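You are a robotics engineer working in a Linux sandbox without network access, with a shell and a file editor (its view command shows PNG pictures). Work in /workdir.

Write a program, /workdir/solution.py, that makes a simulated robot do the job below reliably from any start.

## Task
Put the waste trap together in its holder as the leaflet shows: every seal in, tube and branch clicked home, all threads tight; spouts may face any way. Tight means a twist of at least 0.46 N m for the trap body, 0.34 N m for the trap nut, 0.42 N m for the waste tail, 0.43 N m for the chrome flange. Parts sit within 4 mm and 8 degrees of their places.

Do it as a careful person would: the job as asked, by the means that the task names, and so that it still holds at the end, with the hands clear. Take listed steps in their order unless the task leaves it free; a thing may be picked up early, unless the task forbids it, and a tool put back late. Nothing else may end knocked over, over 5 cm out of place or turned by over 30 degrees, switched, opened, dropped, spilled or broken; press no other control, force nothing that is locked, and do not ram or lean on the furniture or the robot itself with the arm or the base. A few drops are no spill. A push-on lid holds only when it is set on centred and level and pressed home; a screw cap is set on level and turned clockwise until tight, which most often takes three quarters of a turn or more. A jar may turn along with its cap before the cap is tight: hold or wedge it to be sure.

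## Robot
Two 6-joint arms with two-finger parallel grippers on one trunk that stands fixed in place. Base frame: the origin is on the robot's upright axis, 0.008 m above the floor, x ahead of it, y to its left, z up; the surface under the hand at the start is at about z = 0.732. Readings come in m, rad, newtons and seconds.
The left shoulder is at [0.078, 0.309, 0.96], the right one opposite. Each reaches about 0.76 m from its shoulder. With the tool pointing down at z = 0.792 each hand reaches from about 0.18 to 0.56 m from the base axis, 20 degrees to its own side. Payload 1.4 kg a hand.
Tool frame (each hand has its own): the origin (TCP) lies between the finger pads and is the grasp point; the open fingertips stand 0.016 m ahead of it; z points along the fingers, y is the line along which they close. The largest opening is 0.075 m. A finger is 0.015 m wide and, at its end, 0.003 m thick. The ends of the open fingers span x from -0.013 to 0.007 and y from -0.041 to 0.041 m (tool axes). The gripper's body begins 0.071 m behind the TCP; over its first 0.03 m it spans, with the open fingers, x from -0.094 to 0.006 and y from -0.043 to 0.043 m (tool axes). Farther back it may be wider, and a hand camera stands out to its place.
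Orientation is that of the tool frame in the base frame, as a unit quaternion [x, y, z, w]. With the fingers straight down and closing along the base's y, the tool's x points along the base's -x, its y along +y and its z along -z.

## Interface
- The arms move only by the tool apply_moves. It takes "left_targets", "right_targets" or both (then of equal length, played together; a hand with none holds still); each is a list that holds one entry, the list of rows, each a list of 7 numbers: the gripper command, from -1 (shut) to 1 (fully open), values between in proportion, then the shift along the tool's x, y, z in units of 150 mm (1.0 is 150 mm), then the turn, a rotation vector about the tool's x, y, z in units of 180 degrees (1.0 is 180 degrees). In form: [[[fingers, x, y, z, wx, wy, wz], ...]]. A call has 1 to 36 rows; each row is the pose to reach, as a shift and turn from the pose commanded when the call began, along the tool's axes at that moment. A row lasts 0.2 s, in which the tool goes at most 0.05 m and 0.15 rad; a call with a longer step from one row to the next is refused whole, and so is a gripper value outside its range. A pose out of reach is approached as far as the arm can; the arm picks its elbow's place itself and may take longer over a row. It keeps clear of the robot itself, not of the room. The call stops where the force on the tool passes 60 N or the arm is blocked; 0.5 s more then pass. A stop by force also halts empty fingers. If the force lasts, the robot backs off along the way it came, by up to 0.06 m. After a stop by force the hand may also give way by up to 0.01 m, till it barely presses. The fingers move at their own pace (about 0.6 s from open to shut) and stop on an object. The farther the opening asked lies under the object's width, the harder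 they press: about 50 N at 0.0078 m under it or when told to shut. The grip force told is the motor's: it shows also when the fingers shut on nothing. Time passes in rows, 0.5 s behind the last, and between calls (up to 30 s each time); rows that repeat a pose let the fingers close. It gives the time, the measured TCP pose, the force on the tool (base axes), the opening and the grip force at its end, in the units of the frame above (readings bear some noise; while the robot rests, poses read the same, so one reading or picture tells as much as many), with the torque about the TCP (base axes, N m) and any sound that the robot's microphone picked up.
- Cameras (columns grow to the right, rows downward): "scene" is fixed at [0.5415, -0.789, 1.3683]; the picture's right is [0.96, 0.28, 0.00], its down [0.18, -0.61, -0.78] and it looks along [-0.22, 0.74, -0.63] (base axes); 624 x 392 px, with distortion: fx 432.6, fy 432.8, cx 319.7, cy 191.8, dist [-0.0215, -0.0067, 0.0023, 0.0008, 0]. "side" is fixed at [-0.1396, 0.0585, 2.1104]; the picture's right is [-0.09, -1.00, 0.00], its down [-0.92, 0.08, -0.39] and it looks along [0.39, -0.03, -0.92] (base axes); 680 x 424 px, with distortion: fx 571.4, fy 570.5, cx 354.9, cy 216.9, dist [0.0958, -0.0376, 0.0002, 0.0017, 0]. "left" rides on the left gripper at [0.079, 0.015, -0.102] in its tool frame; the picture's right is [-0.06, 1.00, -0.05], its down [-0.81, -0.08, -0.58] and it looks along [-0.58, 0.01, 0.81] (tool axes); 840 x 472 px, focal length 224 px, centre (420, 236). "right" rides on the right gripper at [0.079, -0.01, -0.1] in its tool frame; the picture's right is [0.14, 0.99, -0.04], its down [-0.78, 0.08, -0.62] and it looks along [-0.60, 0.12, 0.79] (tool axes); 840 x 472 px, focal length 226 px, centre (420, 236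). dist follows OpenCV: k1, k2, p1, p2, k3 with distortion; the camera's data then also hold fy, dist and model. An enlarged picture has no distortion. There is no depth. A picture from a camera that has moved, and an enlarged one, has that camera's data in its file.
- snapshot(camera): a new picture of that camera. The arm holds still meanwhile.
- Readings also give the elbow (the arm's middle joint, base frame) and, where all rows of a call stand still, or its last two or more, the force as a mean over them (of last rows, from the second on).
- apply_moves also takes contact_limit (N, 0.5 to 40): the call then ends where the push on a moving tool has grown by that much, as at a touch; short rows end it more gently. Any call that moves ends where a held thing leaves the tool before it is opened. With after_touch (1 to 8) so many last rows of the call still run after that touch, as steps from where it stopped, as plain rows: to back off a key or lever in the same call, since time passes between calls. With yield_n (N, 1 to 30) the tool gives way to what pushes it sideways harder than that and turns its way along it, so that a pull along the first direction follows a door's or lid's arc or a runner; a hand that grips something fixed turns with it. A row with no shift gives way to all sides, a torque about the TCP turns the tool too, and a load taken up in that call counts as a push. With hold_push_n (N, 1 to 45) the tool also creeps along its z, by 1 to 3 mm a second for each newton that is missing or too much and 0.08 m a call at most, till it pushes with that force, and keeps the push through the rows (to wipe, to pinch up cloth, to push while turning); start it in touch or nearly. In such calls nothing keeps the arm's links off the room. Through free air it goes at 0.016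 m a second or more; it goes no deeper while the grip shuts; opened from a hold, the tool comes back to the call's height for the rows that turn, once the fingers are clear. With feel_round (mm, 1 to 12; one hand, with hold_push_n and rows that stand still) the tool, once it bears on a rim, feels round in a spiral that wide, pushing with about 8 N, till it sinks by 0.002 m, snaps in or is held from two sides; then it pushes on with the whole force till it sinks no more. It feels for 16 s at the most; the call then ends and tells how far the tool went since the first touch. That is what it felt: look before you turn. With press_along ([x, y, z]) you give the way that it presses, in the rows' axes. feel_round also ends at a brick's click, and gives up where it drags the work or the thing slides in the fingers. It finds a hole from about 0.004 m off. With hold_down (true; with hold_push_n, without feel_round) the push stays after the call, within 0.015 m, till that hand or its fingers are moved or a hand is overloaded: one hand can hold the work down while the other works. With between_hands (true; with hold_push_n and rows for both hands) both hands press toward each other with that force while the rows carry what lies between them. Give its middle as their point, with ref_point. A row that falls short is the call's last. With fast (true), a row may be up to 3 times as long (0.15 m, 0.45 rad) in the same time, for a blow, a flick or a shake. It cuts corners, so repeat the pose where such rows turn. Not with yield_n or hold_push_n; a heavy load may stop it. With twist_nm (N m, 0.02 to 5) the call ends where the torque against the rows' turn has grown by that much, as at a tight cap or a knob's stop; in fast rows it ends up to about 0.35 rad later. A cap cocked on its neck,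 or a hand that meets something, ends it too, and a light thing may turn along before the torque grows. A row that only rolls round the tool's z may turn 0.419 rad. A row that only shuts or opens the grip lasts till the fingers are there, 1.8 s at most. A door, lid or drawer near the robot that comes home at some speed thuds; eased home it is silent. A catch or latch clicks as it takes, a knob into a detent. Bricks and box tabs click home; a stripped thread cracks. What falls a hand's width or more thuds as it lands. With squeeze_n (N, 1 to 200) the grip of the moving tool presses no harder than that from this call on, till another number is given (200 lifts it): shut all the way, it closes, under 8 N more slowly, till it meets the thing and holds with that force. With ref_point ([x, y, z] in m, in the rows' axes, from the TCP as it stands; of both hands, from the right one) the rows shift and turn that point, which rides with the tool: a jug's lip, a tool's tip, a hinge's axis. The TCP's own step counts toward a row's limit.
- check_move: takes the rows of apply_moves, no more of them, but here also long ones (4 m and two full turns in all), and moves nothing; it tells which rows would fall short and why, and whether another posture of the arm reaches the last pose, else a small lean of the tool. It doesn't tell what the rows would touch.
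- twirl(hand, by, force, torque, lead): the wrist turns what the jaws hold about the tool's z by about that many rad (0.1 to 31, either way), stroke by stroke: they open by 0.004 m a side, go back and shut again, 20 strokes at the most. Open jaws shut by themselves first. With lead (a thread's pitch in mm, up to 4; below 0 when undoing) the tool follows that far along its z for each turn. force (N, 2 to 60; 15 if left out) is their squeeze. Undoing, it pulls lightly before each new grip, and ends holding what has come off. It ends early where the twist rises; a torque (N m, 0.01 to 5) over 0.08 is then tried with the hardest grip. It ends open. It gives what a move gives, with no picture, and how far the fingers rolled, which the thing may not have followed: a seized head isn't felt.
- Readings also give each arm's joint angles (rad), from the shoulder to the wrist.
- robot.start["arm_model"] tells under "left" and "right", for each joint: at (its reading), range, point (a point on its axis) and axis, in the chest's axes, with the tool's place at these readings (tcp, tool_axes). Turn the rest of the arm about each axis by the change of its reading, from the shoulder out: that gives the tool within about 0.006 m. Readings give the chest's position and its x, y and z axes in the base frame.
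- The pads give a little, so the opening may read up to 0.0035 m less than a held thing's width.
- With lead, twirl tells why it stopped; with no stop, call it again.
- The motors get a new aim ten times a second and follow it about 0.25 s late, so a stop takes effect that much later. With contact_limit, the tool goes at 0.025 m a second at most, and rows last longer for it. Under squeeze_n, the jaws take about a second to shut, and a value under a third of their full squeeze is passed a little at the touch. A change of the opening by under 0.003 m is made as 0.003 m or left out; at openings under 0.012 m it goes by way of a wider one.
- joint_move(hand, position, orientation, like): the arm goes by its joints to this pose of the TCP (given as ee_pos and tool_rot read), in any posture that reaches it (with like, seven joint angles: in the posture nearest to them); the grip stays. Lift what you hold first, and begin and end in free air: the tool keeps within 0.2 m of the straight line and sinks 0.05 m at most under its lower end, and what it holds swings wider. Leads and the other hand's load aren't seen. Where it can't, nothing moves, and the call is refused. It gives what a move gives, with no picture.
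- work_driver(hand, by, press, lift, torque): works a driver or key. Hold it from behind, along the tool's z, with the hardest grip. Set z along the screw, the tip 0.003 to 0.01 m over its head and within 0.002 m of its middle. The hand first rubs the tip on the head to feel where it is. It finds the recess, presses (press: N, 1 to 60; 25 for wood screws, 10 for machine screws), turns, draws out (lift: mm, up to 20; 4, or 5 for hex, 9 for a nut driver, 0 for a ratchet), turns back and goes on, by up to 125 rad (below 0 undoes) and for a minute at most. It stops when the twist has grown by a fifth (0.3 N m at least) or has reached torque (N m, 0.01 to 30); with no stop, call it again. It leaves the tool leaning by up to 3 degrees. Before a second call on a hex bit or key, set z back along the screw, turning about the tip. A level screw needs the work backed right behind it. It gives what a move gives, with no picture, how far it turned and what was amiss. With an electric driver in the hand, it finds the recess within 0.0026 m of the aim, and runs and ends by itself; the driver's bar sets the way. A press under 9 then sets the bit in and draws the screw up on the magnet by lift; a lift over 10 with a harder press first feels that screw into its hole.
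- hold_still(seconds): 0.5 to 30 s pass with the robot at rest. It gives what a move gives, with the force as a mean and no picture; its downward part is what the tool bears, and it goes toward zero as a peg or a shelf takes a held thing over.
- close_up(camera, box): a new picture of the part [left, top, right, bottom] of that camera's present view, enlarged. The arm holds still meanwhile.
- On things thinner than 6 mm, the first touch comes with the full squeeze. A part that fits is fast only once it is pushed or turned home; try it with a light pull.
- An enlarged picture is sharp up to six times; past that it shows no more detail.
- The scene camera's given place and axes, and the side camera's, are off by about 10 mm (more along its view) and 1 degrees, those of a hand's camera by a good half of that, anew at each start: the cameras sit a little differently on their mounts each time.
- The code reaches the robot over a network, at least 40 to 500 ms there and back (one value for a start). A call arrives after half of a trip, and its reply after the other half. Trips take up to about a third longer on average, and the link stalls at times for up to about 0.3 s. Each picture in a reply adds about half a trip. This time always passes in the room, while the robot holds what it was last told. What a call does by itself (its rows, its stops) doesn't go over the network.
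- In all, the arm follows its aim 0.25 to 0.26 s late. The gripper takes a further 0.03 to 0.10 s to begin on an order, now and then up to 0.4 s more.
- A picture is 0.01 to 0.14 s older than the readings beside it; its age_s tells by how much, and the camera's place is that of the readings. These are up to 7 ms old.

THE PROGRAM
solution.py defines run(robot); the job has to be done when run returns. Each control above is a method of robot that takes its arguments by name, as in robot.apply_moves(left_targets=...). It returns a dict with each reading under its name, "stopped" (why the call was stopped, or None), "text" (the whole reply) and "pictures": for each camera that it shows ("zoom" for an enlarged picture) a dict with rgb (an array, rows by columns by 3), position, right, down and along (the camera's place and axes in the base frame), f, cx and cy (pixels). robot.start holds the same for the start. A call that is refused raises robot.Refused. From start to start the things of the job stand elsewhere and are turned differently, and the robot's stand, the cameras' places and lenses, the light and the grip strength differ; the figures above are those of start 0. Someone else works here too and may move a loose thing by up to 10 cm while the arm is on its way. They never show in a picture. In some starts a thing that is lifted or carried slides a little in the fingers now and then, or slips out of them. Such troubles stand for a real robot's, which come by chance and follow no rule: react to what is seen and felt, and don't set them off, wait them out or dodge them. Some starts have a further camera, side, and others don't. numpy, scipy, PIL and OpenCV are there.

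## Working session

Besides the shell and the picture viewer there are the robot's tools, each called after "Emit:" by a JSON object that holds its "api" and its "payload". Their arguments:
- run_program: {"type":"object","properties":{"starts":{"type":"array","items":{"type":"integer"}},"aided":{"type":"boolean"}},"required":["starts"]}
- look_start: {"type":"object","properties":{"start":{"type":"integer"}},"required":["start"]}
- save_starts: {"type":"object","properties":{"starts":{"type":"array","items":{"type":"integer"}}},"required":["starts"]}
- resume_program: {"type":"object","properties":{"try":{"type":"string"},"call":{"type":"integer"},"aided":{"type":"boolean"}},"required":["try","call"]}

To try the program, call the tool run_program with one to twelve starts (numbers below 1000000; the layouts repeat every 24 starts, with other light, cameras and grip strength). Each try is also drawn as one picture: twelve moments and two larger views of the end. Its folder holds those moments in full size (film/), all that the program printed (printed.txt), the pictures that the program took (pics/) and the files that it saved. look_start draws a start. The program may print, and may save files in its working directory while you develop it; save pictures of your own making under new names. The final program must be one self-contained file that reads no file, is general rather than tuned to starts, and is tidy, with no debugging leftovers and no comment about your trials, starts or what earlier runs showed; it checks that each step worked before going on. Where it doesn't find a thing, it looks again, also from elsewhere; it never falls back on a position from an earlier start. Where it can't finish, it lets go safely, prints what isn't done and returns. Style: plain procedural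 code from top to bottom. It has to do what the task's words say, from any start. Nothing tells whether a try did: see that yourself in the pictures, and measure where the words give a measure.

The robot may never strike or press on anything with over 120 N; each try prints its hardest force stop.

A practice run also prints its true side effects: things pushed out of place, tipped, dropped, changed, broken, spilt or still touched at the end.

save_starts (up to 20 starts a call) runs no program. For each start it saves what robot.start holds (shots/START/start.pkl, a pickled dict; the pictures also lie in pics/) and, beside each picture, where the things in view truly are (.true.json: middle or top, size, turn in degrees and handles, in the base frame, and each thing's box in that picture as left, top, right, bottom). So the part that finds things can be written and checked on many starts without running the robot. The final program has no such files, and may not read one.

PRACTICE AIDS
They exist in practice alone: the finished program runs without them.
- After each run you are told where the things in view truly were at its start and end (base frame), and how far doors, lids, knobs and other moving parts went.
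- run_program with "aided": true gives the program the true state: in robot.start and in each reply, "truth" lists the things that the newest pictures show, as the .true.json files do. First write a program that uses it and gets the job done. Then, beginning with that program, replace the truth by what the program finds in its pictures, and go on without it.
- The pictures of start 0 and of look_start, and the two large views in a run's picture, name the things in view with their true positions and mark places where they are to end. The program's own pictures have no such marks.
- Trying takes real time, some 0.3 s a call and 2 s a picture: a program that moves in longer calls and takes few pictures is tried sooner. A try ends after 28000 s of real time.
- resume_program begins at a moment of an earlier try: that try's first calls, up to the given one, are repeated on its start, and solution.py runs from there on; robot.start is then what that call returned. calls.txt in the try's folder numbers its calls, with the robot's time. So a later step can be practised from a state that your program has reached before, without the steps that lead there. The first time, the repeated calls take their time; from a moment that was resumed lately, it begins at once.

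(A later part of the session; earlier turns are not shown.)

```bash
cd /workdir && cat src/a_kin.py src/b_arm.py
```

```text
import cv2
import numpy as np
from scipy import ndimage
from scipy.optimize import linear_sum_assignment
from scipy.spatial.transform import Rotation

MM = 0.001
DEG = np.pi / 180
UP = np.array([0.0, 0.0, 1.0])
HANDS = ("left", "right")
SIDE = {"left": 1, "right": -1}
FULL_GAP = 0.075
PINCH = np.array([0.0, 0.0, 0.008])  # the spot between the pads through which a held part's axis runs

# Arm: swing, shoulder, elbow, wrist pitch, wrist yaw, roll (the same signs for both arms).
UPPER_ARM, FOREARM, ELBOW_KINK = 0.264, 0.2522, 0.2402
WRIST_LINK, HAND_LINK, HAND_OFFSET = 0.074, 0.1664, 0.044
JOINT_LOW = np.array([-2.0, -1.536, 0.45, -1.536, -1.536, -2.059])
JOINT_HIGH = np.array([2.0, 2.059, 3.054, 1.536, 1.536, 2.059])

# What the program knows: the robot, its last reply, the hands, the board and the parts.
world = {}


# ---------------------------------------------------------------- geometry

def unit(v):
    return v / np.maximum(np.linalg.norm(v, axis=-1, keepdims=True), 1e-12)


def turn(vector):
    return Rotation.from_rotvec(vector).as_matrix()


def turn_vector(matrix):
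    return Rotation.from_matrix(matrix).as_rotvec()


def heading(angle):
    return np.stack([np.cos(angle), np.sin(angle), 0.0 * angle], -1)


def tool_axes(azimuth, lean):
    """Tool axes with a level closing line; the fingers lean from straight down toward the azimuth."""
    azimuth, lean = np.broadcast_arrays(np.asarray(azimuth, float), np.asarray(lean, float))
    ahead, cos, sin = heading(azimuth), np.cos(lean)[..., None], np.sin(lean)[..., None]
    return np.stack([-cos * ahead - sin * UP, heading(azimuth + np.pi / 2), sin * ahead - cos * UP], -1)


def shoulder(hand):
    return np.array([0.06, 0.3 * SIDE[hand], 0.96])


def arm_at(hand, q):
    """Tool position, tool axes, and the shoulder, elbow, wrist and hand joints' places."""
    swing, lift, bend, pitch, yaw, roll = np.moveaxis(np.asarray(q, float), -1, 0)
    out, across = heading(swing), heading(swing + np.pi / 2)

    def direction(angle):
        return np.sin(angle)[..., None] * out + np.cos(angle)[..., None] * UP

    root = shoulder(hand) + 0.02 * out
    elbow = root + UPPER_ARM * direction(lift)
    wrist = elbow + FOREARM * direction(lift + bend - ELBOW_KINK)
    link, level_x = direction(lift + bend + pitch), direction(lift + bend + pitch + np.pi / 2)
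    knuckle = wrist + WRIST_LINK * link
    z = np.cos(yaw)[..., None] * link + np.sin(yaw)[..., None] * across
    x = np.cos(roll)[..., None] * level_x + np.sin(roll)[..., None] * np.cross(z, level_x)
    axes = np.stack([x, np.cross(z, x), z], -1)
    return knuckle + HAND_LINK * z + HAND_OFFSET * x, axes, np.stack([root, elbow, wrist, knuckle], -2)


def joints_for(hand, position, axes):
    x, z = axes[..., 0], axes[..., 2]
    knuckle = position - HAND_LINK * z - HAND_OFFSET * x - shoulder(hand)
    swing = np.arctan2(knuckle[..., 1], knuckle[..., 0])
    out, across = heading(swing), heading(swing + np.pi / 2)
    yaw = np.arcsin(np.clip((z * across).sum(-1), -1, 1))
    link = np.arctan2((z * out).sum(-1), z[..., 2])
    link = np.where(link < -np.pi / 4, link + 2 * np.pi, link)
    far = (knuckle * out).sum(-1) - 0.02 - WRIST_LINK * np.sin(link)
    high = knuckle[..., 2] - WRIST_LINK * np.cos(link)
    bend = np.arccos(np.clip((far ** 2 + high ** 2 - UPPER_ARM ** 2 - FOREARM ** 2) / (2 * UPPER_ARM * FOREARM), -1, 1))
    lift = np.arctan2(far, high) - np.arctan2(FOREARM * np.sin(bend), UPPER_ARM + FOREARM * np.cos(bend))
    level_x = np.cos(link)[..., None] * out - np.sin(link)[..., None] * UP
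    roll = np.arctan2((x * np.cross(z, level_x)).sum(-1), (x * level_x).sum(-1))
    return np.stack([swing, lift, bend + ELBOW_KINK, link - lift - bend - ELBOW_KINK, yaw, roll], -1)


def joint_room(q):
    """How far, in rad, the joint that is nearest to an end of its range is from it."""
    return np.minimum(q - JOINT_LOW, JOINT_HIGH - q).min(-1)


# ---------------------------------------------------------------- readings and motion

JOINT_STIFFNESS = np.array([80.0, 80.0, 80.0, 10.0, 10.0, 10.0])  # N m per rad by which the command leads a joint
JOINT_LAG = np.array([0.22, 0.78, 0.66, 0.44, 0.4, 0.42]) * DEG  # how far friction holds a joint back
JOINT_DROOP = np.array([0, 0.18, 0.2, 0, 0, 0]) * DEG
JOINT_PLAY = np.array([0.17, 0, 0, 0, 0, 0]) * DEG  # how far a link that gravity does not load trails its motor
JOINT_SAG = (0.5, 1.9, 2.1)  # degrees per metre of lever, for shoulder, elbow and wrist
FINE_JOINTS = [1, 3, 4]  # the joints that take small steps well
WIND_UP = 0.05  # the gears give by this share of the command's lead


def call(control, **arguments):
    reply = getattr(world["robot"], control)(**arguments)
    if "time_s" in reply:
        world["reply"] = reply
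    return reply


def reading(hand, name):
    return np.array(world["reply"][f"{hand}_{name}"], float)


def read_joints(hand):
    return joints_for(hand, reading(hand, "ee_pos"), Rotation.from_quat(reading(hand, "tool_rot")).as_matrix())


def trailing(hand):
    """How far the links are behind their motors."""
    return world[hand]["play"] + WIND_UP * (world[hand]["aim"] - read_joints(hand))


def joint_errors(hand, q, fit):
    """What the true joint angles have beyond the motors' readings: zero offsets and sag."""
    _, axes, (root, elbow, wrist, knuckle) = arm_at(hand, q)
    out, weight = heading(q[0]), knuckle + 0.06 * axes[:, 2]
    levers = np.array([0.0, (0.6 * elbow + 0.6 * wrist + weight - 2.2 * root) @ out,
                       (0.5 * wrist + weight - 1.5 * elbow) @ out, (weight - wrist) @ out, 0.0, 0.0])
    return DEG * (fit[:6] + levers * np.array([0.0, *fit[12:15], 0.0, 0.0]))


def true_joints(hand):
    q = read_joints(hand) - trailing(hand)
    return q + joint_errors(hand, q, world[hand]["fit"])


def true_pose(hand):
    return arm_at(hand, true_joints(hand))[:2]


def motor_joints(hand, q):
    fit = world[hand]["fit"]
    return q - joint_errors(hand, q - joint_errors(hand, q, fit), fit)


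def command(hand, waypoints, gap=None, grip=None, speed=1.0, rest=0, **options):
    """Lead the commanded joints through the waypoints, and return why the motion was stopped, if it was.

    The fingers go to the opening grip before the arm moves, or to the opening gap on the way.
    """
    state = world[hand]
    state["gap"] = next(opening for opening in (grip, gap, state["gap"]) if opening is not None)
    line = [state["aim"]] * (1 if grip is None else 2)
    for q in waypoints:
        q = np.clip(q + max(JOINT_LOW[2] - q[2], 0) * np.array([0, -0.5, 1, -0.5, 0, 0]), JOINT_LOW, JOINT_HIGH)
        positions, axes, _ = arm_at(hand, np.linspace(line[-1], q, 9))
        shift = np.linalg.norm(np.diff(positions, axis=0), axis=1).max()
        swing = np.linalg.norm(turn_vector(axes[1:] @ axes[:-1].transpose(0, 2, 1)), axis=1).max()
        steps = max(1, int(np.ceil(8 * max(shift / 0.045, swing / 0.14) / speed)))
        line += list(np.linspace(line[-1], q, steps + 1)[1:])
    line = line[1:] + [line[-1]] * rest
    for first in range(0, len(line), 36):
        chunk = np.array(line[first:first + 36])
        origin, frame, _ = arm_at(hand, state["aim"])
        positions, axes, _ = arm_at(hand, chunk)
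        rows = np.c_[np.full(len(chunk), 2 * state["gap"] / FULL_GAP - 1), (positions - origin) @ frame / 0.15,
                     turn_vector(frame.T @ axes) / np.pi]
        reply = call("apply_moves", **{f"{hand}_targets": [rows.tolist()]}, **options)
        for aim in chunk:
            lead = state["lead"] + aim - state["aim"]
            state.update(aim=aim, lead=np.clip(lead, -JOINT_LAG, JOINT_LAG))
            state["play"] = np.clip(state["play"] + lead - state["lead"], -JOINT_PLAY, JOINT_PLAY)
        if reply["stopped"]:
            state.update(aim=read_joints(hand), lead=0.0)
            return reply["stopped"]
    return None


def work_point(hand, q):
    """Where the held part's foot is, or else the spot between the fingertips."""
    position, axes, _ = arm_at(hand, q)
    return position + axes @ (world[hand]["load"]["foot"] if world[hand]["load"] else PINCH)


def jacobian(hand, q):
    """How the work point moves with each joint."""
    return (work_point(hand, q + 1e-5 * np.eye(6)) - work_point(hand, q)).T / 1e-5


def fine_step(hand, q, shift, joints=FINE_JOINTS):
    """The turns of some joints that shift the work point; two joints see to the level part of the shift only."""
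    step = np.zeros(6)
    step[joints] = np.linalg.lstsq(jacobian(hand, q)[:len(joints), joints], shift[:len(joints)], rcond=0.1)[0]
    return step


def without_jerks(hand, waypoints):
    """Swing and elbow jerk when they are asked for a small step: leave such steps to shoulder and wrist."""
    path, now = np.array(waypoints), true_joints(hand)
    for joint in np.eye(6)[[0, 2]]:
        spared = (path - now) * joint
        other = path - spared + [fine_step(hand, q, jacobian(hand, q) @ step) for q, step in zip(path, spared)]
        askew = np.linalg.norm(arm_at(hand, other)[1][..., 2] - arm_at(hand, path)[1][..., 2], axis=1).max()
        if askew < 1.5 * DEG and np.abs(work_point(hand, other) - work_point(hand, path)).max() < 0.5 * MM:
            path = other
    return path


def go(hand, waypoints, push=0.0, **options):
    """Move through true joint angles, leading each joint by what its friction holds back; push is in newtons."""
    path, last = [], read_joints(hand) - trailing(hand)
    way = np.clip((world[hand]["aim"] - last + JOINT_DROOP) / (JOINT_LAG + JOINT_PLAY), -1, 1)
    for q, force in zip(without_jerks(hand, waypoints), np.broadcast_to(push, len(waypoints))):
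        motors = motor_joints(hand, q)
        way, last = np.clip(way + (motors - last) / (0.12 * DEG), -1, 1), motors
        path.append(motors + (JOINT_LAG + JOINT_PLAY) * way - JOINT_DROOP - force * jacobian(hand, q)[2] / JOINT_STIFFNESS)
    return command(hand, path, **options)


def miss(hand, q):
    """The way from the work point to where the true joint angles q would have it."""
    return work_point(hand, q) - work_point(hand, true_joints(hand))


def is_at(hand, q, sideways, upward):
    way = miss(hand, q)
    return np.hypot(*way[:2]) < sideways * MM and abs(way[2]) < upward * MM


def settle(hand, q, sideways=1.2, upward=1.6, tries=4):
    """Correct the command until the work point is within so many millimetres of where the joint angles q have it."""
    if not is_at(hand, q, 7, 9):
        go(hand, [q], speed=0.3)
    for _ in range(tries):
        if is_at(hand, q, sideways, upward):
            break
        joints = FINE_JOINTS[1:] if is_at(hand, q, np.inf, upward) else FINE_JOINTS
        step = np.clip(fine_step(hand, true_joints(hand), miss(hand, q), joints), -1.5 * DEG, 1.5 * DEG)
        lead = world[hand]["aim"] - read_joints(hand) + JOINT_DROOP
        slack = np.clip(JOINT_LAG - lead * np.sign(step), 0, None) * np.sign(step)
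        start = world[hand]["aim"] + slack * np.clip(np.abs(step) / (0.12 * DEG), 0, 1)
        if command(hand, [start + share * step for share in (0.4, 0.9)]):
            break


def rise(hand, height, **options):
    position, axes = true_pose(hand)
    for _ in range(3):
        start = true_pose(hand)[0]
        if not go(hand, [joints_for(hand, start + share * (position + height * UP - start), axes)
                         for share in (0.15, 0.5, 0.85, 1)], **options):
            break


def wake(robot):
    world.clear()
    world.update(robot=robot, reply=robot.start, fitted=["trap cup"], missing=set())
    for hand in HANDS:
        model, picture = robot.start["arm_model"][hand], robot.start["pictures"][hand]
        axes = Rotation.from_matrix(np.transpose(model["tool_axes"])).as_matrix()
        position = np.add(model["tcp"], robot.start["chest position"])
        world[hand] = dict(aim=read_joints(hand), lead=0.0, play=0.0, gap=FULL_GAP, load=None,
                           fit=np.r_[np.zeros(12), JOINT_SAG], lens=picture,
                           mount=(axes.T @ (picture["position"] - position), axes.T @ told_axes(picture)))


# ---------------------------------------------------------------- cameras

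def told_axes(picture):
    return Rotation.from_matrix(np.transpose([picture["right"], picture["down"], picture["along"]])).as_matrix()


def camera_on(hand, q, fit):
    """Place and axes of a hand's camera at true joint angles."""
    position, axes, _ = arm_at(hand, q)
    place, frame = world[hand]["mount"]
    axes = axes @ turn(fit[9:12] * DEG)
    return position + axes @ (place + fit[6:9] * MM), axes @ frame


def locate_camera(view, fit=None):
    hand, q = view["hand"], view["motors"]
    fit = world[hand]["fit"] if fit is None else fit
    view["q"] = q + joint_errors(hand, q, fit)
    view["place"], view["axes"] = camera_on(hand, view["q"], fit)
    return view


def project(view, points):
    """Array coordinates (column, row) of points in a view."""
    seen = (points - view["place"]) @ view["axes"]
    return view["f"] * seen[..., :2] / np.maximum(seen[..., 2:], 1e-6) + view["centre"]


def rays(view, pixels):
    flat = (np.asarray(pixels, float) - view["centre"]) / view["f"]
    return unit(np.concatenate([flat, np.ones_like(flat[..., :1])], -1)) @ view["axes"].T


def look(hand, around=None):
    """A picture of the hand's camera, enlarged on the points given."""
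    if around is None:
        picture = call("snapshot", camera=hand)["pictures"][hand]
    else:
        lens = world[hand]["lens"]
        size = np.array(lens["rgb"].shape[1::-1])
        wide = locate_camera(dict(hand=hand, motors=read_joints(hand), f=lens["f"], centre=size / 2))
        pixels = np.clip(project(wide, np.reshape(around, (-1, 3))), 0, size)
        half = size / 2 * np.clip((np.ptp(pixels, axis=0) / size).max(), 1 / 6, 0.95)
        middle = np.clip((pixels.min(0) + pixels.max(0)) / 2, half, size - half)
        box = [int(round(v)) for v in (*(middle - half), *(middle + half))]
        picture = call("close_up", camera=hand, box=box)["pictures"]["zoom"]
    place, frame = world[hand]["mount"]
    axes = told_axes(picture) @ frame.T
    return locate_camera(dict(hand=hand, rgb=picture["rgb"], f=picture["f"], gap=float(reading(hand, "finger_gap")),
                              centre=np.array([picture["cx"], picture["cy"]]) - 0.5,
                              motors=joints_for(hand, picture["position"] - axes @ place, axes) - trailing(hand)))
```

```bash
cd /workdir && cat src/d_shape.py src/e_fit.py
```

```text
# ---------------------------------------------------------------- the parts

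def ring(inner, outer, height):
    return [(inner, 0), (outer, 0), (outer, height), (inner, height)]


# Half sections of the parts, (radius, height) in mm.
SECTIONS = {
    "trap cup": [(0, 18), (29.6, 18), (29.6, 36), (25.3, 36), (25.3, 52), (21.9, 52), (21.9, 19), (0, 19)],
    "black cup seal": ring(26.0, 29.6, 4),
    "trap body": [(26.2, 0), (29.4, 0), (29.4, 14.6), (27.6, 14.6), (27.6, 45.9), (22.5, 51), (20.65, 51), (20.65, 65),
                  (16.35, 65), (16.35, 29)],
    "dip tube": ring(13.3, 16, 70),
    "red pipe seal": ring(16.6, 20, 5),
    "yellow slip ring": ring(16.5, 20, 4),
    "trap nut": [(21.3, 0), (25.4, 0), (25.4, 22), (23.4, 24), (16.45, 24), (16.45, 20.8), (21.3, 20.8)],
    "hose branch": [(16.6, 0), (20.6, 0), (20.6, 37.9), (25.5, 37.9), (25.5, 41), (20.7, 41), (20.7, 56), (13.3, 56),
                    (13.3, 20)],
    "blue washer": ring(21.25, 25.5, 4),
    "waste tail": [(21.4, 0), (25.4, 0), (25.4, 19), (19.4, 19), (19.4, 42), (16.25, 42), (16.25, 15), (21.4, 15)],
    "overflow collar": ring(19.95, 25.5, 20),
    "orange sink seal": ring(20.15, 27, 6),
    "chrome flange": [(12.85, 0), (15.4, 0), (15.4, 20), (29, 20), (29, 26.5), (27.4, 28), (16, 28), (12.85, 24.9)],
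    "basin stopper": [(0, 0), (11.4, 0), (11.4, 9.8), (19, 9.8), (19, 12.8), (16.5, 14.9), (7.5, 14.9), (7.5, 25.9),
                      (5.9, 27.5), (0, 27.5)],
}

# Spouts: height of the centre line, radius, reach from the part's axis.
SPOUTS = {"trap body": (30 * MM, 14 * MM, 52 * MM), "hose branch": (20 * MM, 10 * MM, 48 * MM),
          "overflow collar": (10 * MM, 7.5 * MM, 45 * MM)}
# The thin rings are laid out on wooden bars.
RINGS = ("black cup seal", "red pipe seal", "yellow slip ring", "blue washer", "orange sink seal")
BAR_HEIGHT = 8 * MM
# Tints (see tint) and their spreads; the parts not listed are white.
WHITE = (0, -0.03, 5.3), (0.15, 0.18, 0.55)
GREY = (0, 0, 4.9), (0.15, 0.18, 0.42)
BLACK = (-0.1, -0.08, 3.7), (0.36, 0.3, 0.55)
TINTS = {"black cup seal": BLACK, "basin stopper": BLACK, "dip tube": GREY, "overflow collar": GREY,
         "chrome flange": ((0, -0.05, 5.1), (0.22, 0.28, 0.9)), "red pipe seal": ((1.0, -0.3, 4.3), (0.33, 0.6, 0.6)),
         "orange sink seal": ((0.5, -0.9, 5.05), (0.17, 0.7, 0.5)), "yellow slip ring": ((0.06, -0.8, 5.35), (0.13, 0.45, 0.5)),
         "blue washer": ((-0.65, 0.5, 4.8), (0.4, 0.25, 0.6))}
BOARD_HALF = np.array([0.1725, 0.38])
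# In the leaflet's order: the part over or into whose rim each one goes, and how far under that rim its foot ends, in mm.
SEATS = {"black cup seal": ("trap cup", 16), "trap body": ("trap cup", 12), "dip tube": ("trap body", 30),
         "red pipe seal": ("dip tube", 40), "yellow slip ring": ("dip tube", 35), "trap nut": ("dip tube", 52),
         "hose branch": ("dip tube", 20), "blue washer": ("hose branch", 15), "waste tail": ("hose branch", 11),
         "overflow collar": ("waste tail", 23), "orange sink seal": ("waste tail", 3), "chrome flange": ("waste tail", 17),
         "basin stopper": ("chrome flange", 10)}
# The radius, in mm, at which each part meets that rim.
BORES = {"black cup seal": 26, "trap body": 26.2, "dip tube": 16, "red pipe seal": 16.6, "yellow slip ring": 16.5, "trap nut": 16.5,
         "hose branch": 16.6, "blue washer": 21.3, "waste tail": 21.4, "overflow collar": 20, "orange sink seal": 20.2,
         "chrome flange": 15.4, "basin stopper": 11.4}
GOES_INSIDE = ("dip tube", "chrome flange", "basin stopper")
CLICKS = ("dip tube", "hose branch")
TIGHT = {"trap body": 0.46, "trap nut": 0.34, "waste tail": 0.42, "chrome flange": 0.43}
MOUTHS = {"trap nut": 20.8 * MM}  # height of the edge that meets the rim, where this is not the foot


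def section(name):
    return np.array(SECTIONS[name], float) * MM


def height_of(name):
    return section(name)[:, 1].max()


def radius_of(name):
    return section(name)[:, 0].max()


def solid(name, foot, axis=UP):
    return dict(name=name, foot=np.array(foot, float), axis=np.array(axis, float), spout=np.zeros(3))


def middle_of(part):
    return part["foot"] + part["axis"] * height_of(part["name"]) / 2


def across_axes(axis):
    first = unit(np.cross(axis, [0.6, 0.8, 0.0] if abs(axis[2]) > 0.5 else UP))
    return first, np.cross(axis, first)


def box_around(part, margin):
    first, second = across_axes(part["axis"])
    angles = np.arange(8)[:, None] * np.pi / 4
    rim = (radius_of(part["name"]) + margin) * (np.cos(angles) * first + np.sin(angles) * second)
    return part["foot"] + np.r_[rim - margin * part["axis"], rim + (height_of(part["name"]) + margin) * part["axis"]]


def cylinders_of(part):
    """Cylinders (foot, axis, radius, length) that enclose a part and its spout."""
    shapes = [(part["foot"], part["axis"], radius_of(part["name"]), height_of(part["name"]))]
    if part["spout"].any():
        height, radius, reach = SPOUTS[part["name"]]
        shapes.append((part["foot"] + height * part["axis"] + 0.02 * part["spout"], part["spout"], radius, reach - 0.02))
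    return shapes


def cylinder_distance(points, foot, axis, radius, length):
    offset = points - foot
    along = offset @ axis
    out = np.sqrt(np.maximum(np.einsum("...i,...i", offset, offset) - along ** 2, 0)) - radius
    beyond = np.abs(along - length / 2) - length / 2
    return np.hypot(np.maximum(out, 0), np.maximum(beyond, 0)) + np.minimum(np.maximum(out, beyond), 0)


# ---------------------------------------------------------------- fitting a part's edges to a picture

def inside_part(part, points):
    filled = world.setdefault("filled", {})
    if part["name"] not in filled:
        corners = np.int32(np.round(section(part["name"]) / (0.1 * MM)))
        filled[part["name"]] = cv2.erode(cv2.fillPoly(np.zeros((800, 400), np.uint8), [corners + 2], 1), np.ones((5, 5))) > 0
    offset = points - part["foot"]
    height = offset @ part["axis"]
    radius = np.sqrt(np.maximum((offset ** 2).sum(-1) - height ** 2, 0))
    return filled[part["name"]][np.clip(height * 1e4 + 2.5, 0, 799).astype(int), np.clip(radius * 1e4 + 2.5, 5, 399).astype(int)]


def behind_hand(view, points):
    position, axes, _ = arm_at(view["hand"], view["q"])
    start = (points - position) @ axes
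    way = (view["place"] - position) @ axes - start
    half = view["gap"] / 2
    pieces = [[(0, -side, 0, -half), (0, side, 0.35, half + 0.009), (1, 0, 0, 0.008), (0, 0, 1, 0.017), (-1, 0, 1, 0.019)]
              for side in (-1, 1)]
    pieces.append([(0, 0, 1, -0.055), (1, 0, 0, 0.014), (0, 1, 0, 0.07), (0, -1, 0, 0.07), (-1, 0, 0, 0.1)])
    hidden = np.zeros(len(points), bool)
    for planes in map(np.array, pieces):
        slope = way @ planes[:, :3].T
        meet = (planes[:, 3] - start @ planes[:, :3].T) / np.where(np.abs(slope) < 1e-9, 1e-9, slope)
        hidden |= np.where(slope < 0, meet, 0).max(1) < np.where(slope >= 0, meet, 1).min(1)
    return hidden


def in_picture(view, points, border=3):
    pixels = project(view, points)
    return ((pixels > border) & (pixels < np.array(view["rgb"].shape[1::-1]) - 1 - border)).all(-1)


def visible_edges(part, view, others=(), spacing=1.5 * MM):
    """Points on the part's rims and flanks that the view can show, and the edges' directions there."""
    corners, axis = section(part["name"]), part["axis"]
    eye = view["place"] - part["foot"]
    toward = unit(eye - (eye @ axis) * axis)
    sideways, points, directions = np.cross(axis, toward), [], []
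    for (radius, height), (next_radius, next_height) in zip(corners, np.roll(corners, -1, axis=0)):
        if radius > 0:
            angles = np.linspace(0, 2 * np.pi, int(2 * np.pi * radius / spacing), endpoint=False)[:, None]
            points.append(height * axis + radius * (np.cos(angles) * toward + np.sin(angles) * sideways))
            directions.append(np.cos(angles) * sideways - np.sin(angles) * toward)
        if radius == next_radius > 0 and next_height - height > 2.5 * MM and eye @ toward > 1.5 * radius:
            heights = np.arange(height + spacing / 4, next_height, spacing / 2)[:, None]
            cos = radius / (eye @ toward)
            for side in (-1, 1):
                points.append(heights * axis + radius * (cos * toward + side * np.sqrt(1 - cos ** 2) * sideways))
                directions.append(axis + 0 * heights)
    points, directions = part["foot"] + np.concatenate(points), np.concatenate(directions)
    keep = in_picture(view, points) & ~behind_hand(view, points)
    points, directions = points[keep], directions[keep]
    lengths = np.r_[np.arange(0.5, 12, 0.7), np.arange(12, 90, 1.5)][:, None, None] * MM
    sight = points + lengths * unit(view["place"] - points)
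    keep = ~np.any([inside_part(thing, sight).any(0) for thing in (part, *others)], axis=0)
    return points[keep], directions[keep]


def edge_normals(view, points, directions):
    along = unit(project(view, points + 0.1 * MM * directions) - project(view, points))
    return along[..., ::-1] * [1, -1]


def edge_tensor(rgb, blur):
    """Products of the colour gradients, (xx, xy, yy) per pixel, in units of the picture's grain."""
    smooth = cv2.GaussianBlur(np.float32(rgb), (0, 0), blur)
    dx, dy = cv2.Scharr(smooth, -1, 1, 0) / 32, cv2.Scharr(smooth, -1, 0, 1) / 32
    tensor = np.stack([(dx * dx).sum(-1), (dx * dy).sum(-1), (dy * dy).sum(-1)], -1)
    return tensor / np.float32(4 * np.median(tensor[::3, ::3, 0] + tensor[::3, ::3, 2]) + 2.0)


def edge_strength(tensor, normals):
    x, y = normals[..., 0], normals[..., 1]
    across = tensor[..., 0] * x * x + 2 * tensor[..., 1] * x * y + tensor[..., 2] * y * y
    along = tensor[..., 0] + tensor[..., 2] - across
    return np.maximum(np.sqrt(np.maximum(across, 0)) - 1.5 * np.sqrt(np.maximum(along, 0)), 0)


def nearest_edges(view, pixels, normals, reach):
    """For each point, how many pixels along its normal the likeliest edge lies, and how clear that is."""
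    if "tensor" not in view:
        view["tensor"] = edge_tensor(view["rgb"], 0.9)
    steps = np.arange(-np.ceil(reach) - 1, np.ceil(reach) + 1.5, 0.5)
    spots = np.float32(pixels[:, None] + steps[:, None] * normals[:, None])
    strength = edge_strength(cv2.remap(view["tensor"], spots, None, cv2.INTER_LINEAR), normals[:, None])
    before, here, after = strength[:, :-2], strength[:, 1:-1], strength[:, 2:]
    clear = np.where((here >= before) & (here > after), here / (here + 2), 0)
    rows, best = np.arange(len(pixels)), (clear * np.exp(-0.7 * (steps[1:-1] / reach) ** 2)).argmax(1)
    before, here, after = before[rows, best], here[rows, best], after[rows, best]
    return steps[1:-1][best] + 0.25 * np.clip((after - before) / np.maximum(2 * here - before - after, 1e-6), -1, 1), clear[rows, best]


def pixels_per_metre(view, point):
    return view["f"] / ((point - view["place"]) @ view["axes"][:, 2])


def moved(part, shift, rotation=np.zeros(3), pivot=None):
    pivot, matrix = middle_of(part) if pivot is None else pivot, turn(rotation)
    return dict(part, foot=pivot + shift + matrix @ (part["foot"] - pivot), axis=matrix @ part["axis"], spout=matrix @ part["spout"])


def edge_maps(view, shrink):
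    """For twelve directions, how much clearer than its surroundings an edge is at each pixel of the shrunk picture."""
    small = cv2.resize(view["rgb"], None, fx=shrink, fy=shrink, interpolation=cv2.INTER_AREA)
    tensor, maps = edge_tensor(small, 0.8), []
    for angle in np.arange(12) * np.pi / 12:
        strength = edge_strength(tensor, np.float32([np.cos(angle), np.sin(angle)]))
        strength = strength / (strength + 2)
        maps.append(cv2.GaussianBlur(strength, (0, 0), 0.8) - cv2.GaussianBlur(strength, (0, 0), 5))
    return maps


def direction_bins(view, points, directions):
    normals = edge_normals(view, points, directions)
    return np.round(np.arctan2(normals[..., 1], normals[..., 0]) * 12 / np.pi).astype(int) % 12


def rough_shift(view, points, directions, sideways, depth):
    """The shift of some edges, within the limits across and along the view, that best covers the picture's edges."""
    if len(points) < 10:
        return np.zeros(3)
    centre = points.mean(0)
    shrink = min(1.0, 2000 / pixels_per_metre(view, centre))
    reach = int(sideways * shrink * pixels_per_metre(view, centre)) + 1
    maps = [np.pad(one, reach + 40) for one in edge_maps(view, shrink)]
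    last_pixel = np.array(maps[0].shape[::-1]) - 2 * reach - 1
    bins, offsets = direction_bins(view, points, directions), np.arange(-reach, reach + 1)
    likely = 1 - 0.2 * (offsets[:, None] ** 2 + offsets ** 2) / reach ** 2
    line, best = unit(centre - view["place"]), (-np.inf, np.zeros(3))
    for farther in np.linspace(-depth, depth, 2 * int(depth / (0.012 * np.linalg.norm(centre - view["place"]))) + 3):
        pixels = np.round((project(view, points + farther * line) + 0.5) * shrink - 0.5).astype(int) + 40
        total = np.zeros_like(likely)
        for (column, row), direction in zip(np.clip(pixels, 0, last_pixel), bins):
            total += maps[direction][row:row + len(offsets), column:column + len(offsets)]
        total *= likely * (1 - 0.1 * (farther / depth) ** 2)
        row, column = np.unravel_index(total.argmax(), total.shape)
        if total.max() > best[0]:
            there = centre + farther * line
            across = view["axes"][:, :2] @ offsets[[column, row]] / (shrink * pixels_per_metre(view, there))
            best = (total.max(), farther * line + across)
    return best[1]


def fit_edges(sightings, pivot, shift_spread, tilt_spread, reaches=(1.5, 1.0, 0.7, 0.5, 0.4)):
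    """Shift and turn about the pivot that bring edges (view, points, directions) onto those in the pictures.

    The third result is the share of the edges that were found.
    """
    spread, total = np.r_[np.broadcast_to(shift_spread, 3), np.broadcast_to(tilt_spread, 3)], np.zeros(6)
    sightings = [sighting for sighting in sightings if len(sighting[1]) >= 10]
    if not sightings:
        return total[:3], total[3:], 0.0
    for reach in reaches:
        matrix, slopes, misses, weights = turn(total[3:]), [], [], []
        for view, points, directions in sightings:
            levers, scale = (points - pivot) @ matrix.T, pixels_per_metre(view, pivot)
            points = pivot + total[:3] + levers
            pixels, normals = project(view, points), edge_normals(view, points, directions @ matrix.T)
            miss, clear = nearest_edges(view, pixels, normals, max(reach * MM * scale, 1.0 + reach))
            slope = np.transpose([((project(view, points + 1e-5 * e) - pixels) * normals).sum(1) * 1e5 for e in np.eye(3)])
            blur = max(0.35 * reach * MM * scale, 0.5)
            slopes.append(np.c_[slope, np.cross(levers, slope)] / blur)
            misses.append(miss / blur)
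            weights.append(clear)
        slopes, misses, weights, step = np.concatenate(slopes), np.concatenate(misses), np.concatenate(weights), np.zeros(6)
        for _ in range(4):
            weighted = slopes * (0.3 * weights / (1 + (misses - slopes @ step) ** 2) ** 2)[:, None]
            step = np.linalg.solve(weighted.T @ slopes + np.diag(spread ** -2.0), weighted.T @ misses - total / spread ** 2)
        total += step
    return total[:3], total[3:], float(np.mean(np.minimum(2 * weights, 1) * (np.abs(misses - slopes @ step) < 1.5)))


def group_edges(parts, view, others, spacing=1.5 * MM):
    edges = [visible_edges(part, view, [p for p in (*parts, *others) if p is not part], spacing) for part in parts]
    return np.concatenate([e[0] for e in edges]), np.concatenate([e[1] for e in edges])


def refine(parts, views, others=(), shift_spread=5 * MM, tilt_spread=0.5 * DEG, **options):
    """Move a rigid group of parts onto the edges in the views. Returns it and the share of its edges that were found."""
    pivot = middle_of(parts[-1])
    sightings = [(view, *group_edges(parts, view, others)) for view in views]
    shift, rotation, share = fit_edges(sightings, pivot, shift_spread, tilt_spread, **options)
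    return [moved(part, shift, rotation, pivot) for part in parts], share


def measure(parts, view, others=(), sideways=8 * MM, depth=8 * MM, tilt_spread=0.5 * DEG):
    """Find a rigid group of parts near where it is expected in a view."""
    shift = rough_shift(view, *group_edges(parts, view, others, 2 * MM), sideways, depth)
    return refine([moved(part, shift) for part in parts], [view], others, tilt_spread=tilt_spread)
```

```bash
cd /workdir && cat src/h_plan.py src/i_survey.py
```

```text
# ---------------------------------------------------------------- keeping clear of things

# Spheres (x, y, z, radius) in mm along the tool's axes; a finger's y counts from its pad.
FINGER_SPHERES = np.array([(x, radius - 0.3, z, radius) for z, radius, xs in [
    (14.5, 1.5, (5, 0, -5)), (8, 2.5, (4.5, -4, -11)), (0, 3.5, (3.5, -7, -17)), (-12, 5, (2.5, -12, -26)),
    (-28, 9, (0, -19, -38)), (-48, 13, (-3, -28, -53)), (-70, 15, (-5, -40, -72))] for x in xs]) * MM
HAND_SPHERES = np.array([(-19, 20, -90, 30), (-19, -20, -90, 30), (-69, 20, -90, 30), (-69, -20, -90, 30), (-44, 0, -125, 46),
                         (-44, 0, -166, 48), (20, 0, -120, 24), (50, 0, -114, 22)]) * MM


def load_spheres(load):
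    name, (first, second) = load["name"], across_axes(load["axis"])
    angles, size = np.arange(10)[:, None] * np.pi / 5, min(6 * MM, height_of(name) / 2)
    rim = (radius_of(name) - size) * (np.cos(angles) * first + np.sin(angles) * second)
    spheres = [np.c_[load["foot"] + rim + height * load["axis"], np.full(10, size)] for height in (size, height_of(name) - size)]
    return np.vstack(spheres + [np.r_[foot + axis * (length - radius / 2), 1.2 * radius] for foot, axis, radius, length in cylinders_of(load)[1:]])


def box_distance(points, half):
    outside = np.abs(points) - half
    return np.linalg.norm(np.maximum(outside, 0), axis=-1) + np.minimum(outside.max(-1), 0)


def room_distance(points, ignore):
    """Distance from the parts, their bars, the holder, the leaflet, what stands beside the board, and the robot's trunk."""
    board, along = world["board"], world["board"]["axes"][:, 1]
    shapes = [shape for part in world["parts"].values() for shape in cylinders_of(part)[part["name"] in ignore:]]
    for ring_place in world["bars"]:
        half = radius_of(ring_place["name"]) + 5 * MM
        shapes.append((ring_place["foot"] - 6 * MM * UP - half * along, along, 7.5 * MM, 2 * half))
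    local = (points - board["centre"]) @ board["axes"]
    far, aside, high = local[..., 0], np.abs(local[..., 1]), local[..., 2]
    nearest = np.minimum.reduce([
        box_distance(local - [0.0425, 0, 0], [0.05, 0.05, 0.016]),
        np.maximum.reduce([0.47 * (high + 0.011) - 0.88 * (far - 0.194), aside - 0.25, high - 0.27]),
        np.maximum.reduce([0.8 * high - 0.6 * (far - 0.21), 0.2 - far, high - 0.27]),
        np.maximum.reduce([0.85 * (high - 0.015) - 0.53 * (aside - 0.405), 0.405 - aside, -0.12 - far, high - 0.2]),
        box_distance(points - [0, 0, 0.82], [0.172, 0.47, 0.043])])
    for shape in shapes:
        nearest = np.minimum(nearest, cylinder_distance(points, *shape))
    return nearest


def clearance(hand, q, gap, load=None, ignore=()):
    """How near the arm at joint angles q, and what it holds, come to anything."""
    position, axes, joints = arm_at(hand, q)
    finger = FINGER_SPHERES + [0, gap / 2, 0, 0]
    low = np.vstack([finger, finger * [1, -1, 1, 1]] + ([load_spheres(load)] if load else []))
    lens, frame = world[hand]["mount"]
    camera = [np.r_[lens + world[hand]["fit"][6:9] * MM - behind * frame[:, 2], 18 * MM] for behind in (7 * MM, 26 * MM)]
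    local = np.vstack([low, HAND_SPHERES, *camera])
    forearm = np.array([[0, 0, 1, 0], [0, 0.25, 0.75, 0], [0, 0.5, 0.5, 0]]) @ joints
    centres = np.concatenate([position[..., None, :] + local[:, :3] @ np.swapaxes(axes, -1, -2), forearm], -2)
    radii = np.r_[local[:, 3], 0.05, 0.045, 0.045]
    over_board = centres[..., 2] - board_height() - radii
    over_board[..., :len(low)] = 5 * (over_board[..., :len(low)] + 6 * MM)  # fingers and load may come down to the board
    return np.minimum(room_distance(centres, ignore) - radii, over_board).min(-1)


def travel(hand, goal, gap=None, ignore=(), **options):
    """Move to true joint angles on a path that keeps clear of everything."""
    start, state, rng = true_joints(hand), world[hand], np.random.default_rng(0)
    gap = state["gap"] if gap is None else gap

    def free(q):
        return clearance(hand, q, max(gap, state["gap"]), state["load"], ignore)

    def raised(q, count):
        position, axes, _ = arm_at(hand, q)
        shifts = rng.uniform(0.01, 0.2, (count, 1)) * UP - rng.uniform(-0.02, 0.16, (count, 1)) * heading(q[0])
        return joints_for(hand, position + shifts, np.broadcast_to(axes, (count, 3, 3)))

    def costs(vias):
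        corners = np.concatenate([np.broadcast_to(start, vias[:, :1].shape), vias, np.broadcast_to(goal, vias[:, :1].shape)], 1)
        path = np.concatenate([np.linspace(corners[:, i], corners[:, i + 1], 10 + 8 * (i == 1), axis=1) for i in range(3)], 1)
        places = arm_at(hand, path)[0]
        wanted = np.minimum.reduce([np.full(path.shape[:2], 0.025)] + [
            min(free(end), 0.025) - 0.002 + 0.25 * np.linalg.norm(places - arm_at(hand, end)[0], axis=-1) for end in (start, goal)])
        lacking = np.maximum(wanted - free(path), 0).max(1)
        astray = np.maximum(beyond_board(places) + 0.04, 0).mean(1) * (state["load"] is not None)
        return lacking, 200 * lacking + np.linalg.norm(np.diff(places, axis=1), axis=-1).sum(1) + 10 * astray

    vias = np.linspace(start, goal, 4)[None, 1:3]
    if costs(vias)[0][0] > 0:
        middle = raised((start + goal) / 2, 30)
        vias = np.concatenate([vias, np.stack([middle, (middle + 3 * goal) / 4], 1), np.stack([raised(start, 70), raised(goal, 70)], 1)])
        vias = np.clip(vias, JOINT_LOW + 0.08, JOINT_HIGH - 0.08)
        vias = vias[[costs(vias)[1].argmin()]]
    return go(hand, [*vias[0], goal], gap=gap, **options)


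def park(hand):
    if np.abs(true_joints(hand) - park_joints(hand)).max() > 0.15:
        travel(hand, park_joints(hand))


def nearest_hand(spot):
    return HANDS[int(spot[1] < 0)]


def take_turn(hand):
    """Only one arm is over the board at a time."""
    park(HANDS[hand == "left"])


# ---------------------------------------------------------------- choosing grasps and viewpoints

# Where a part is held: height of the fingertips over its foot, and its width there. Rubber seals are held by the wall.
GRIPS = {name: (height * MM, width * MM) for name, (height, width) in {
    "black cup seal": (-1.2, 3.6), "trap body": (53.5, 41.3), "dip tube": (48, 32), "red pipe seal": (-0.5, 3.4),
    "yellow slip ring": (-3.5, 40), "trap nut": (6, 50.8), "hose branch": (42.5, 41.4), "blue washer": (-3.5, 51),
    "waste tail": (23, 38.8), "overflow collar": (4, 51), "orange sink seal": (0, 6.9), "chrome flange": (15, 58),
    "basin stopper": (16, 15)}.items()}
RUBBER = ("black cup seal", "red pipe seal", "orange sink seal")
EITHER_WAY_UP = (*RINGS, "dip tube", "overflow collar")


def opening_for(name):
    return min(FULL_GAP, GRIPS[name][1] + (11 if name in RUBBER else 22) * MM)


def as_held(name, lean, side=0):
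    """A part in the tool's frame when the fingers lean by that much against its axis; a seal stands out to one side."""
    axis = np.array([-np.sin(lean), 0, -np.cos(lean)])
    height = GRIPS[name][0] + 6.6 * MM * abs(np.sin(lean)) + 8 * MM * np.cos(lean)
    aside = side * (radius_of(name) - GRIPS[name][1] / 2)
    return dict(solid(name, PINCH - height * axis + [0, aside, 0], axis), lean=lean, side=side)


def ways_to_hold(name, leans):
    return [as_held(name, lean * DEG, side) for lean in leans for side in ((-1, 1) if name in RUBBER else (0,))]


def tilted_to(axis):
    """The shortest turn from upright to the axis."""
    return turn(unit(np.cross(UP, axis) + [1e-9, 0, 0]) * np.arccos(np.clip(axis[2], -1, 1)))


def joints_holding(hand, load, foot, spin, axis=UP):
    """Joint angles that bring a held part to a place; spin is the tool's azimuth about the part's axis."""
    across = unit(np.array([0, 1, 0]) - load["axis"][1] * load["axis"])
    axes = tilted_to(axis) @ turn(np.multiply.outer(spin, UP)) @ np.array([np.cross(across, load["axis"]), across, load["axis"]])
    position = foot - axes @ load["foot"]
    return joints_for(hand, position, np.broadcast_to(axes, (*position.shape, 3)))


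def strain(hand, q, gap, load=None, ignore=()):
    """A cost for joint angles: high near obstacles and joint limits, infinite where the arm cannot be."""
    room = np.minimum(joint_room(q), joint_room(q - world[hand]["fit"][:6] * DEG))
    cost, possible = np.full(room.shape, np.inf), room > 0.03
    if possible.any():
        free, (_, _, bend, _, yaw, roll) = clearance(hand, q[possible], gap, load, ignore), q[possible].T
        cost[possible] = (np.where(free > -2 * MM, 4 * np.exp(-np.maximum(free, -0.01) / (3.5 * MM)), np.inf)
                          + 2 * np.exp(-room[possible] / 0.1) + 3 * np.maximum(1.25 - bend, 0) ** 2 + 0.3 * yaw ** 2 + 0.1 * roll ** 2)
    return cost


SPINS = np.arange(-180, 180, 8) * DEG


def best_spin(hand, load, foot, rise, axis=UP, ignore=(), carried=False):
    """Cost and spin of the best way to hold a part at a place and at some height above it."""
    feet = foot + np.array([0, 0.5, 1])[:, None, None] * rise * UP
    q = joints_holding(hand, load, feet, SPINS, axis)
    cost = strain(hand, q, opening_for(load["name"]), load if carried else None, (load["name"], *ignore)).max(0)
    return cost.min(), SPINS[cost.argmin()]


def hover_height(part):
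    """How far over its grasp the hand first looks at a part."""
    top = box_around(part, 0)[:, 2].max()
    return 0.03 + max(0.0, top - (part["foot"] + GRIPS[part["name"]][0] * part["axis"])[2])


def best_grasp(hand, load, part):
    """The best way to get a part as it lies into this hold: cost, the pose that it is taken to have, and spin."""
    poses = [(0.0, part)]
    if abs(part["axis"][2]) < 0.7:
        poses += [(abs(angle) / 10, moved(part, 0, angle * DEG * UP)) for angle in (-28, -14, 14, 28)]
        if part["name"] in EITHER_WAY_UP:
            poses += [(cost, turned_over(pose)) for cost, pose in poses]
    elif 0 < part["axis"][2] < np.cos(3 * DEG):
        poses.append((np.arccos(part["axis"][2]) / (10 * DEG), moved(part, 0, -turn_vector(tilted_to(part["axis"])))))
    options = []
    for extra, pose in poses:
        sunk = max(0.0, board_height() - box_around(pose, 0)[:, 2].min())
        cost, spin = best_spin(hand, load, pose["foot"] + sunk * UP, hover_height(pose), pose["axis"])
        options.append((cost + extra, pose, spin))
    return min(options, key=lambda option: option[0])


def turned_over(part):
    return dict(part, foot=part["foot"] + height_of(part["name"]) * part["axis"], axis=-part["axis"])


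def view_from_above(hand, spot, taken=()):
    """Take a wide picture of a spot from a steep and near viewpoint that differs from those of the views taken."""
    rng = np.random.default_rng(len(taken))
    axes = tool_axes(rng.uniform(-np.pi, np.pi, 6000), rng.uniform(-30, 40, 6000) * DEG)
    position = spot + rng.uniform([-0.2, -0.2, 0.11], [0.15, 0.2, 0.2], (6000, 3))
    place, frame = world[hand]["mount"]
    sight = spot - position - axes @ place
    seen = np.einsum("ni,nij->nj", unit(sight), axes @ frame)
    q = joints_for(hand, position, axes)
    usable = (joint_room(q) > 0.12) & (np.abs(seen[:, 0]) < 0.45) & (seen[:, 1] < -0.15) & (seen[:, 1] > -0.5)
    q, sight = q[usable], sight[usable]
    worth = -unit(sight)[:, 2] - 2 * np.linalg.norm(sight, axis=1) - 100 * (clearance(hand, q, world[hand]["gap"]) < 0.02)
    for view in taken:
        worth -= 0.6 * np.exp(-(np.linalg.norm(unit(sight) - unit(spot - view["place"]), axis=1) / 0.45) ** 2)
    if worth.max(initial=-100) < -50:
        return []
    take_turn(hand)
    travel(hand, q[worth.argmax()], rest=2)
    return [look(hand)]


# ---------------------------------------------------------------- the survey

def survey():
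    """Look over the board with both hands, calibrate the arms from these pictures, and find the parts."""
    views = []
    for hand in HANDS:
        go(hand, [park_joints(hand)], gap=0.05)
    for hand in HANDS:
        mounted = False
        for pose in SURVEY_POSES:
            go(hand, [survey_joints(hand, pose)], rest=2)
            views.append(look(hand))
            if not mounted:
                fingers = finger_edges(hand, true_joints(hand), 0.085)[0]
                mounted = calibrate_mount(look(hand, np.r_[fingers, fingers + 0.02 * true_pose(hand)[1][:, 2]]))
        go(hand, [park_joints(hand)])
    calibrate([locate_camera(view) for view in views])
    find_board(views)
    find_parts(views)
    board = world["board"]
    for hand in HANDS:
        for far in (0.11, -0.09):
            spot, taken = board["centre"] + board["axes"] @ [far, 0.32 * SIDE[hand], 0], []
            for _ in range(2):
                taken += view_from_above(hand, spot, taken)
            views += taken
    calibrate(views)
    find_board(views)
    find_parts(views)
    return views


def find_again(name, views, area):
    """Find a part that has been moved or has fallen, whichever way up it is now."""
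    others = [part for other, part in world["parts"].items() if other != name]
    feet = [(name, board_height() + raised) for raised in ((0, BAR_HEIGHT) if name in RINGS else (0,))]
    guesses = standing_guesses(feet, views, area)
    if name not in EITHER_WAY_UP:
        guesses += [dict(guess, score=0.9 * guess["score"]) for guess in standing_guesses(feet, views, area, flipped=True)]
    if name not in RINGS:
        guesses += [dict(guess, score=0.9 * guess["score"]) for guess in lying_guesses(name, views, area, others)]
    log('  guesses', [(r1(g['foot'], 1e3, 0), r1(g['axis']), round(float(g['score']), 2)) for g in sorted(guesses, key=lambda g: -g['score'])[:4]])
    return [with_spout(part, views) for part in share_out(guesses, others) if part["score"] > 0.2]


def search(name):
    """Look for a part, first round its last known place, then all over the board."""
    board, last = world["board"], world["parts"].pop(name, None)
    spots = [board["centre"] + board["axes"] @ [far, aside, 0] for aside in (-0.3, -0.15, 0.15, 0.3) for far in (-0.08, 0.09)]
    if last:
        spots = [np.r_[last["foot"][:2], board_height()], *sorted(spots, key=lambda spot: np.linalg.norm(spot - last["foot"]))]
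    for spot in spots:
        hand, views = nearest_hand(spot), []
        for _ in range(3):
            views += view_from_above(hand, spot, views)
        dbg_views(views)
        for part in find_again(name, views, np.array([spot[:2] - 0.15, spot[:2] + 0.15])) if views else []:
            world["parts"][name] = part
            world["missing"].discard(name)
            return
    raise RuntimeError(f"the {name} is nowhere to be seen")
```

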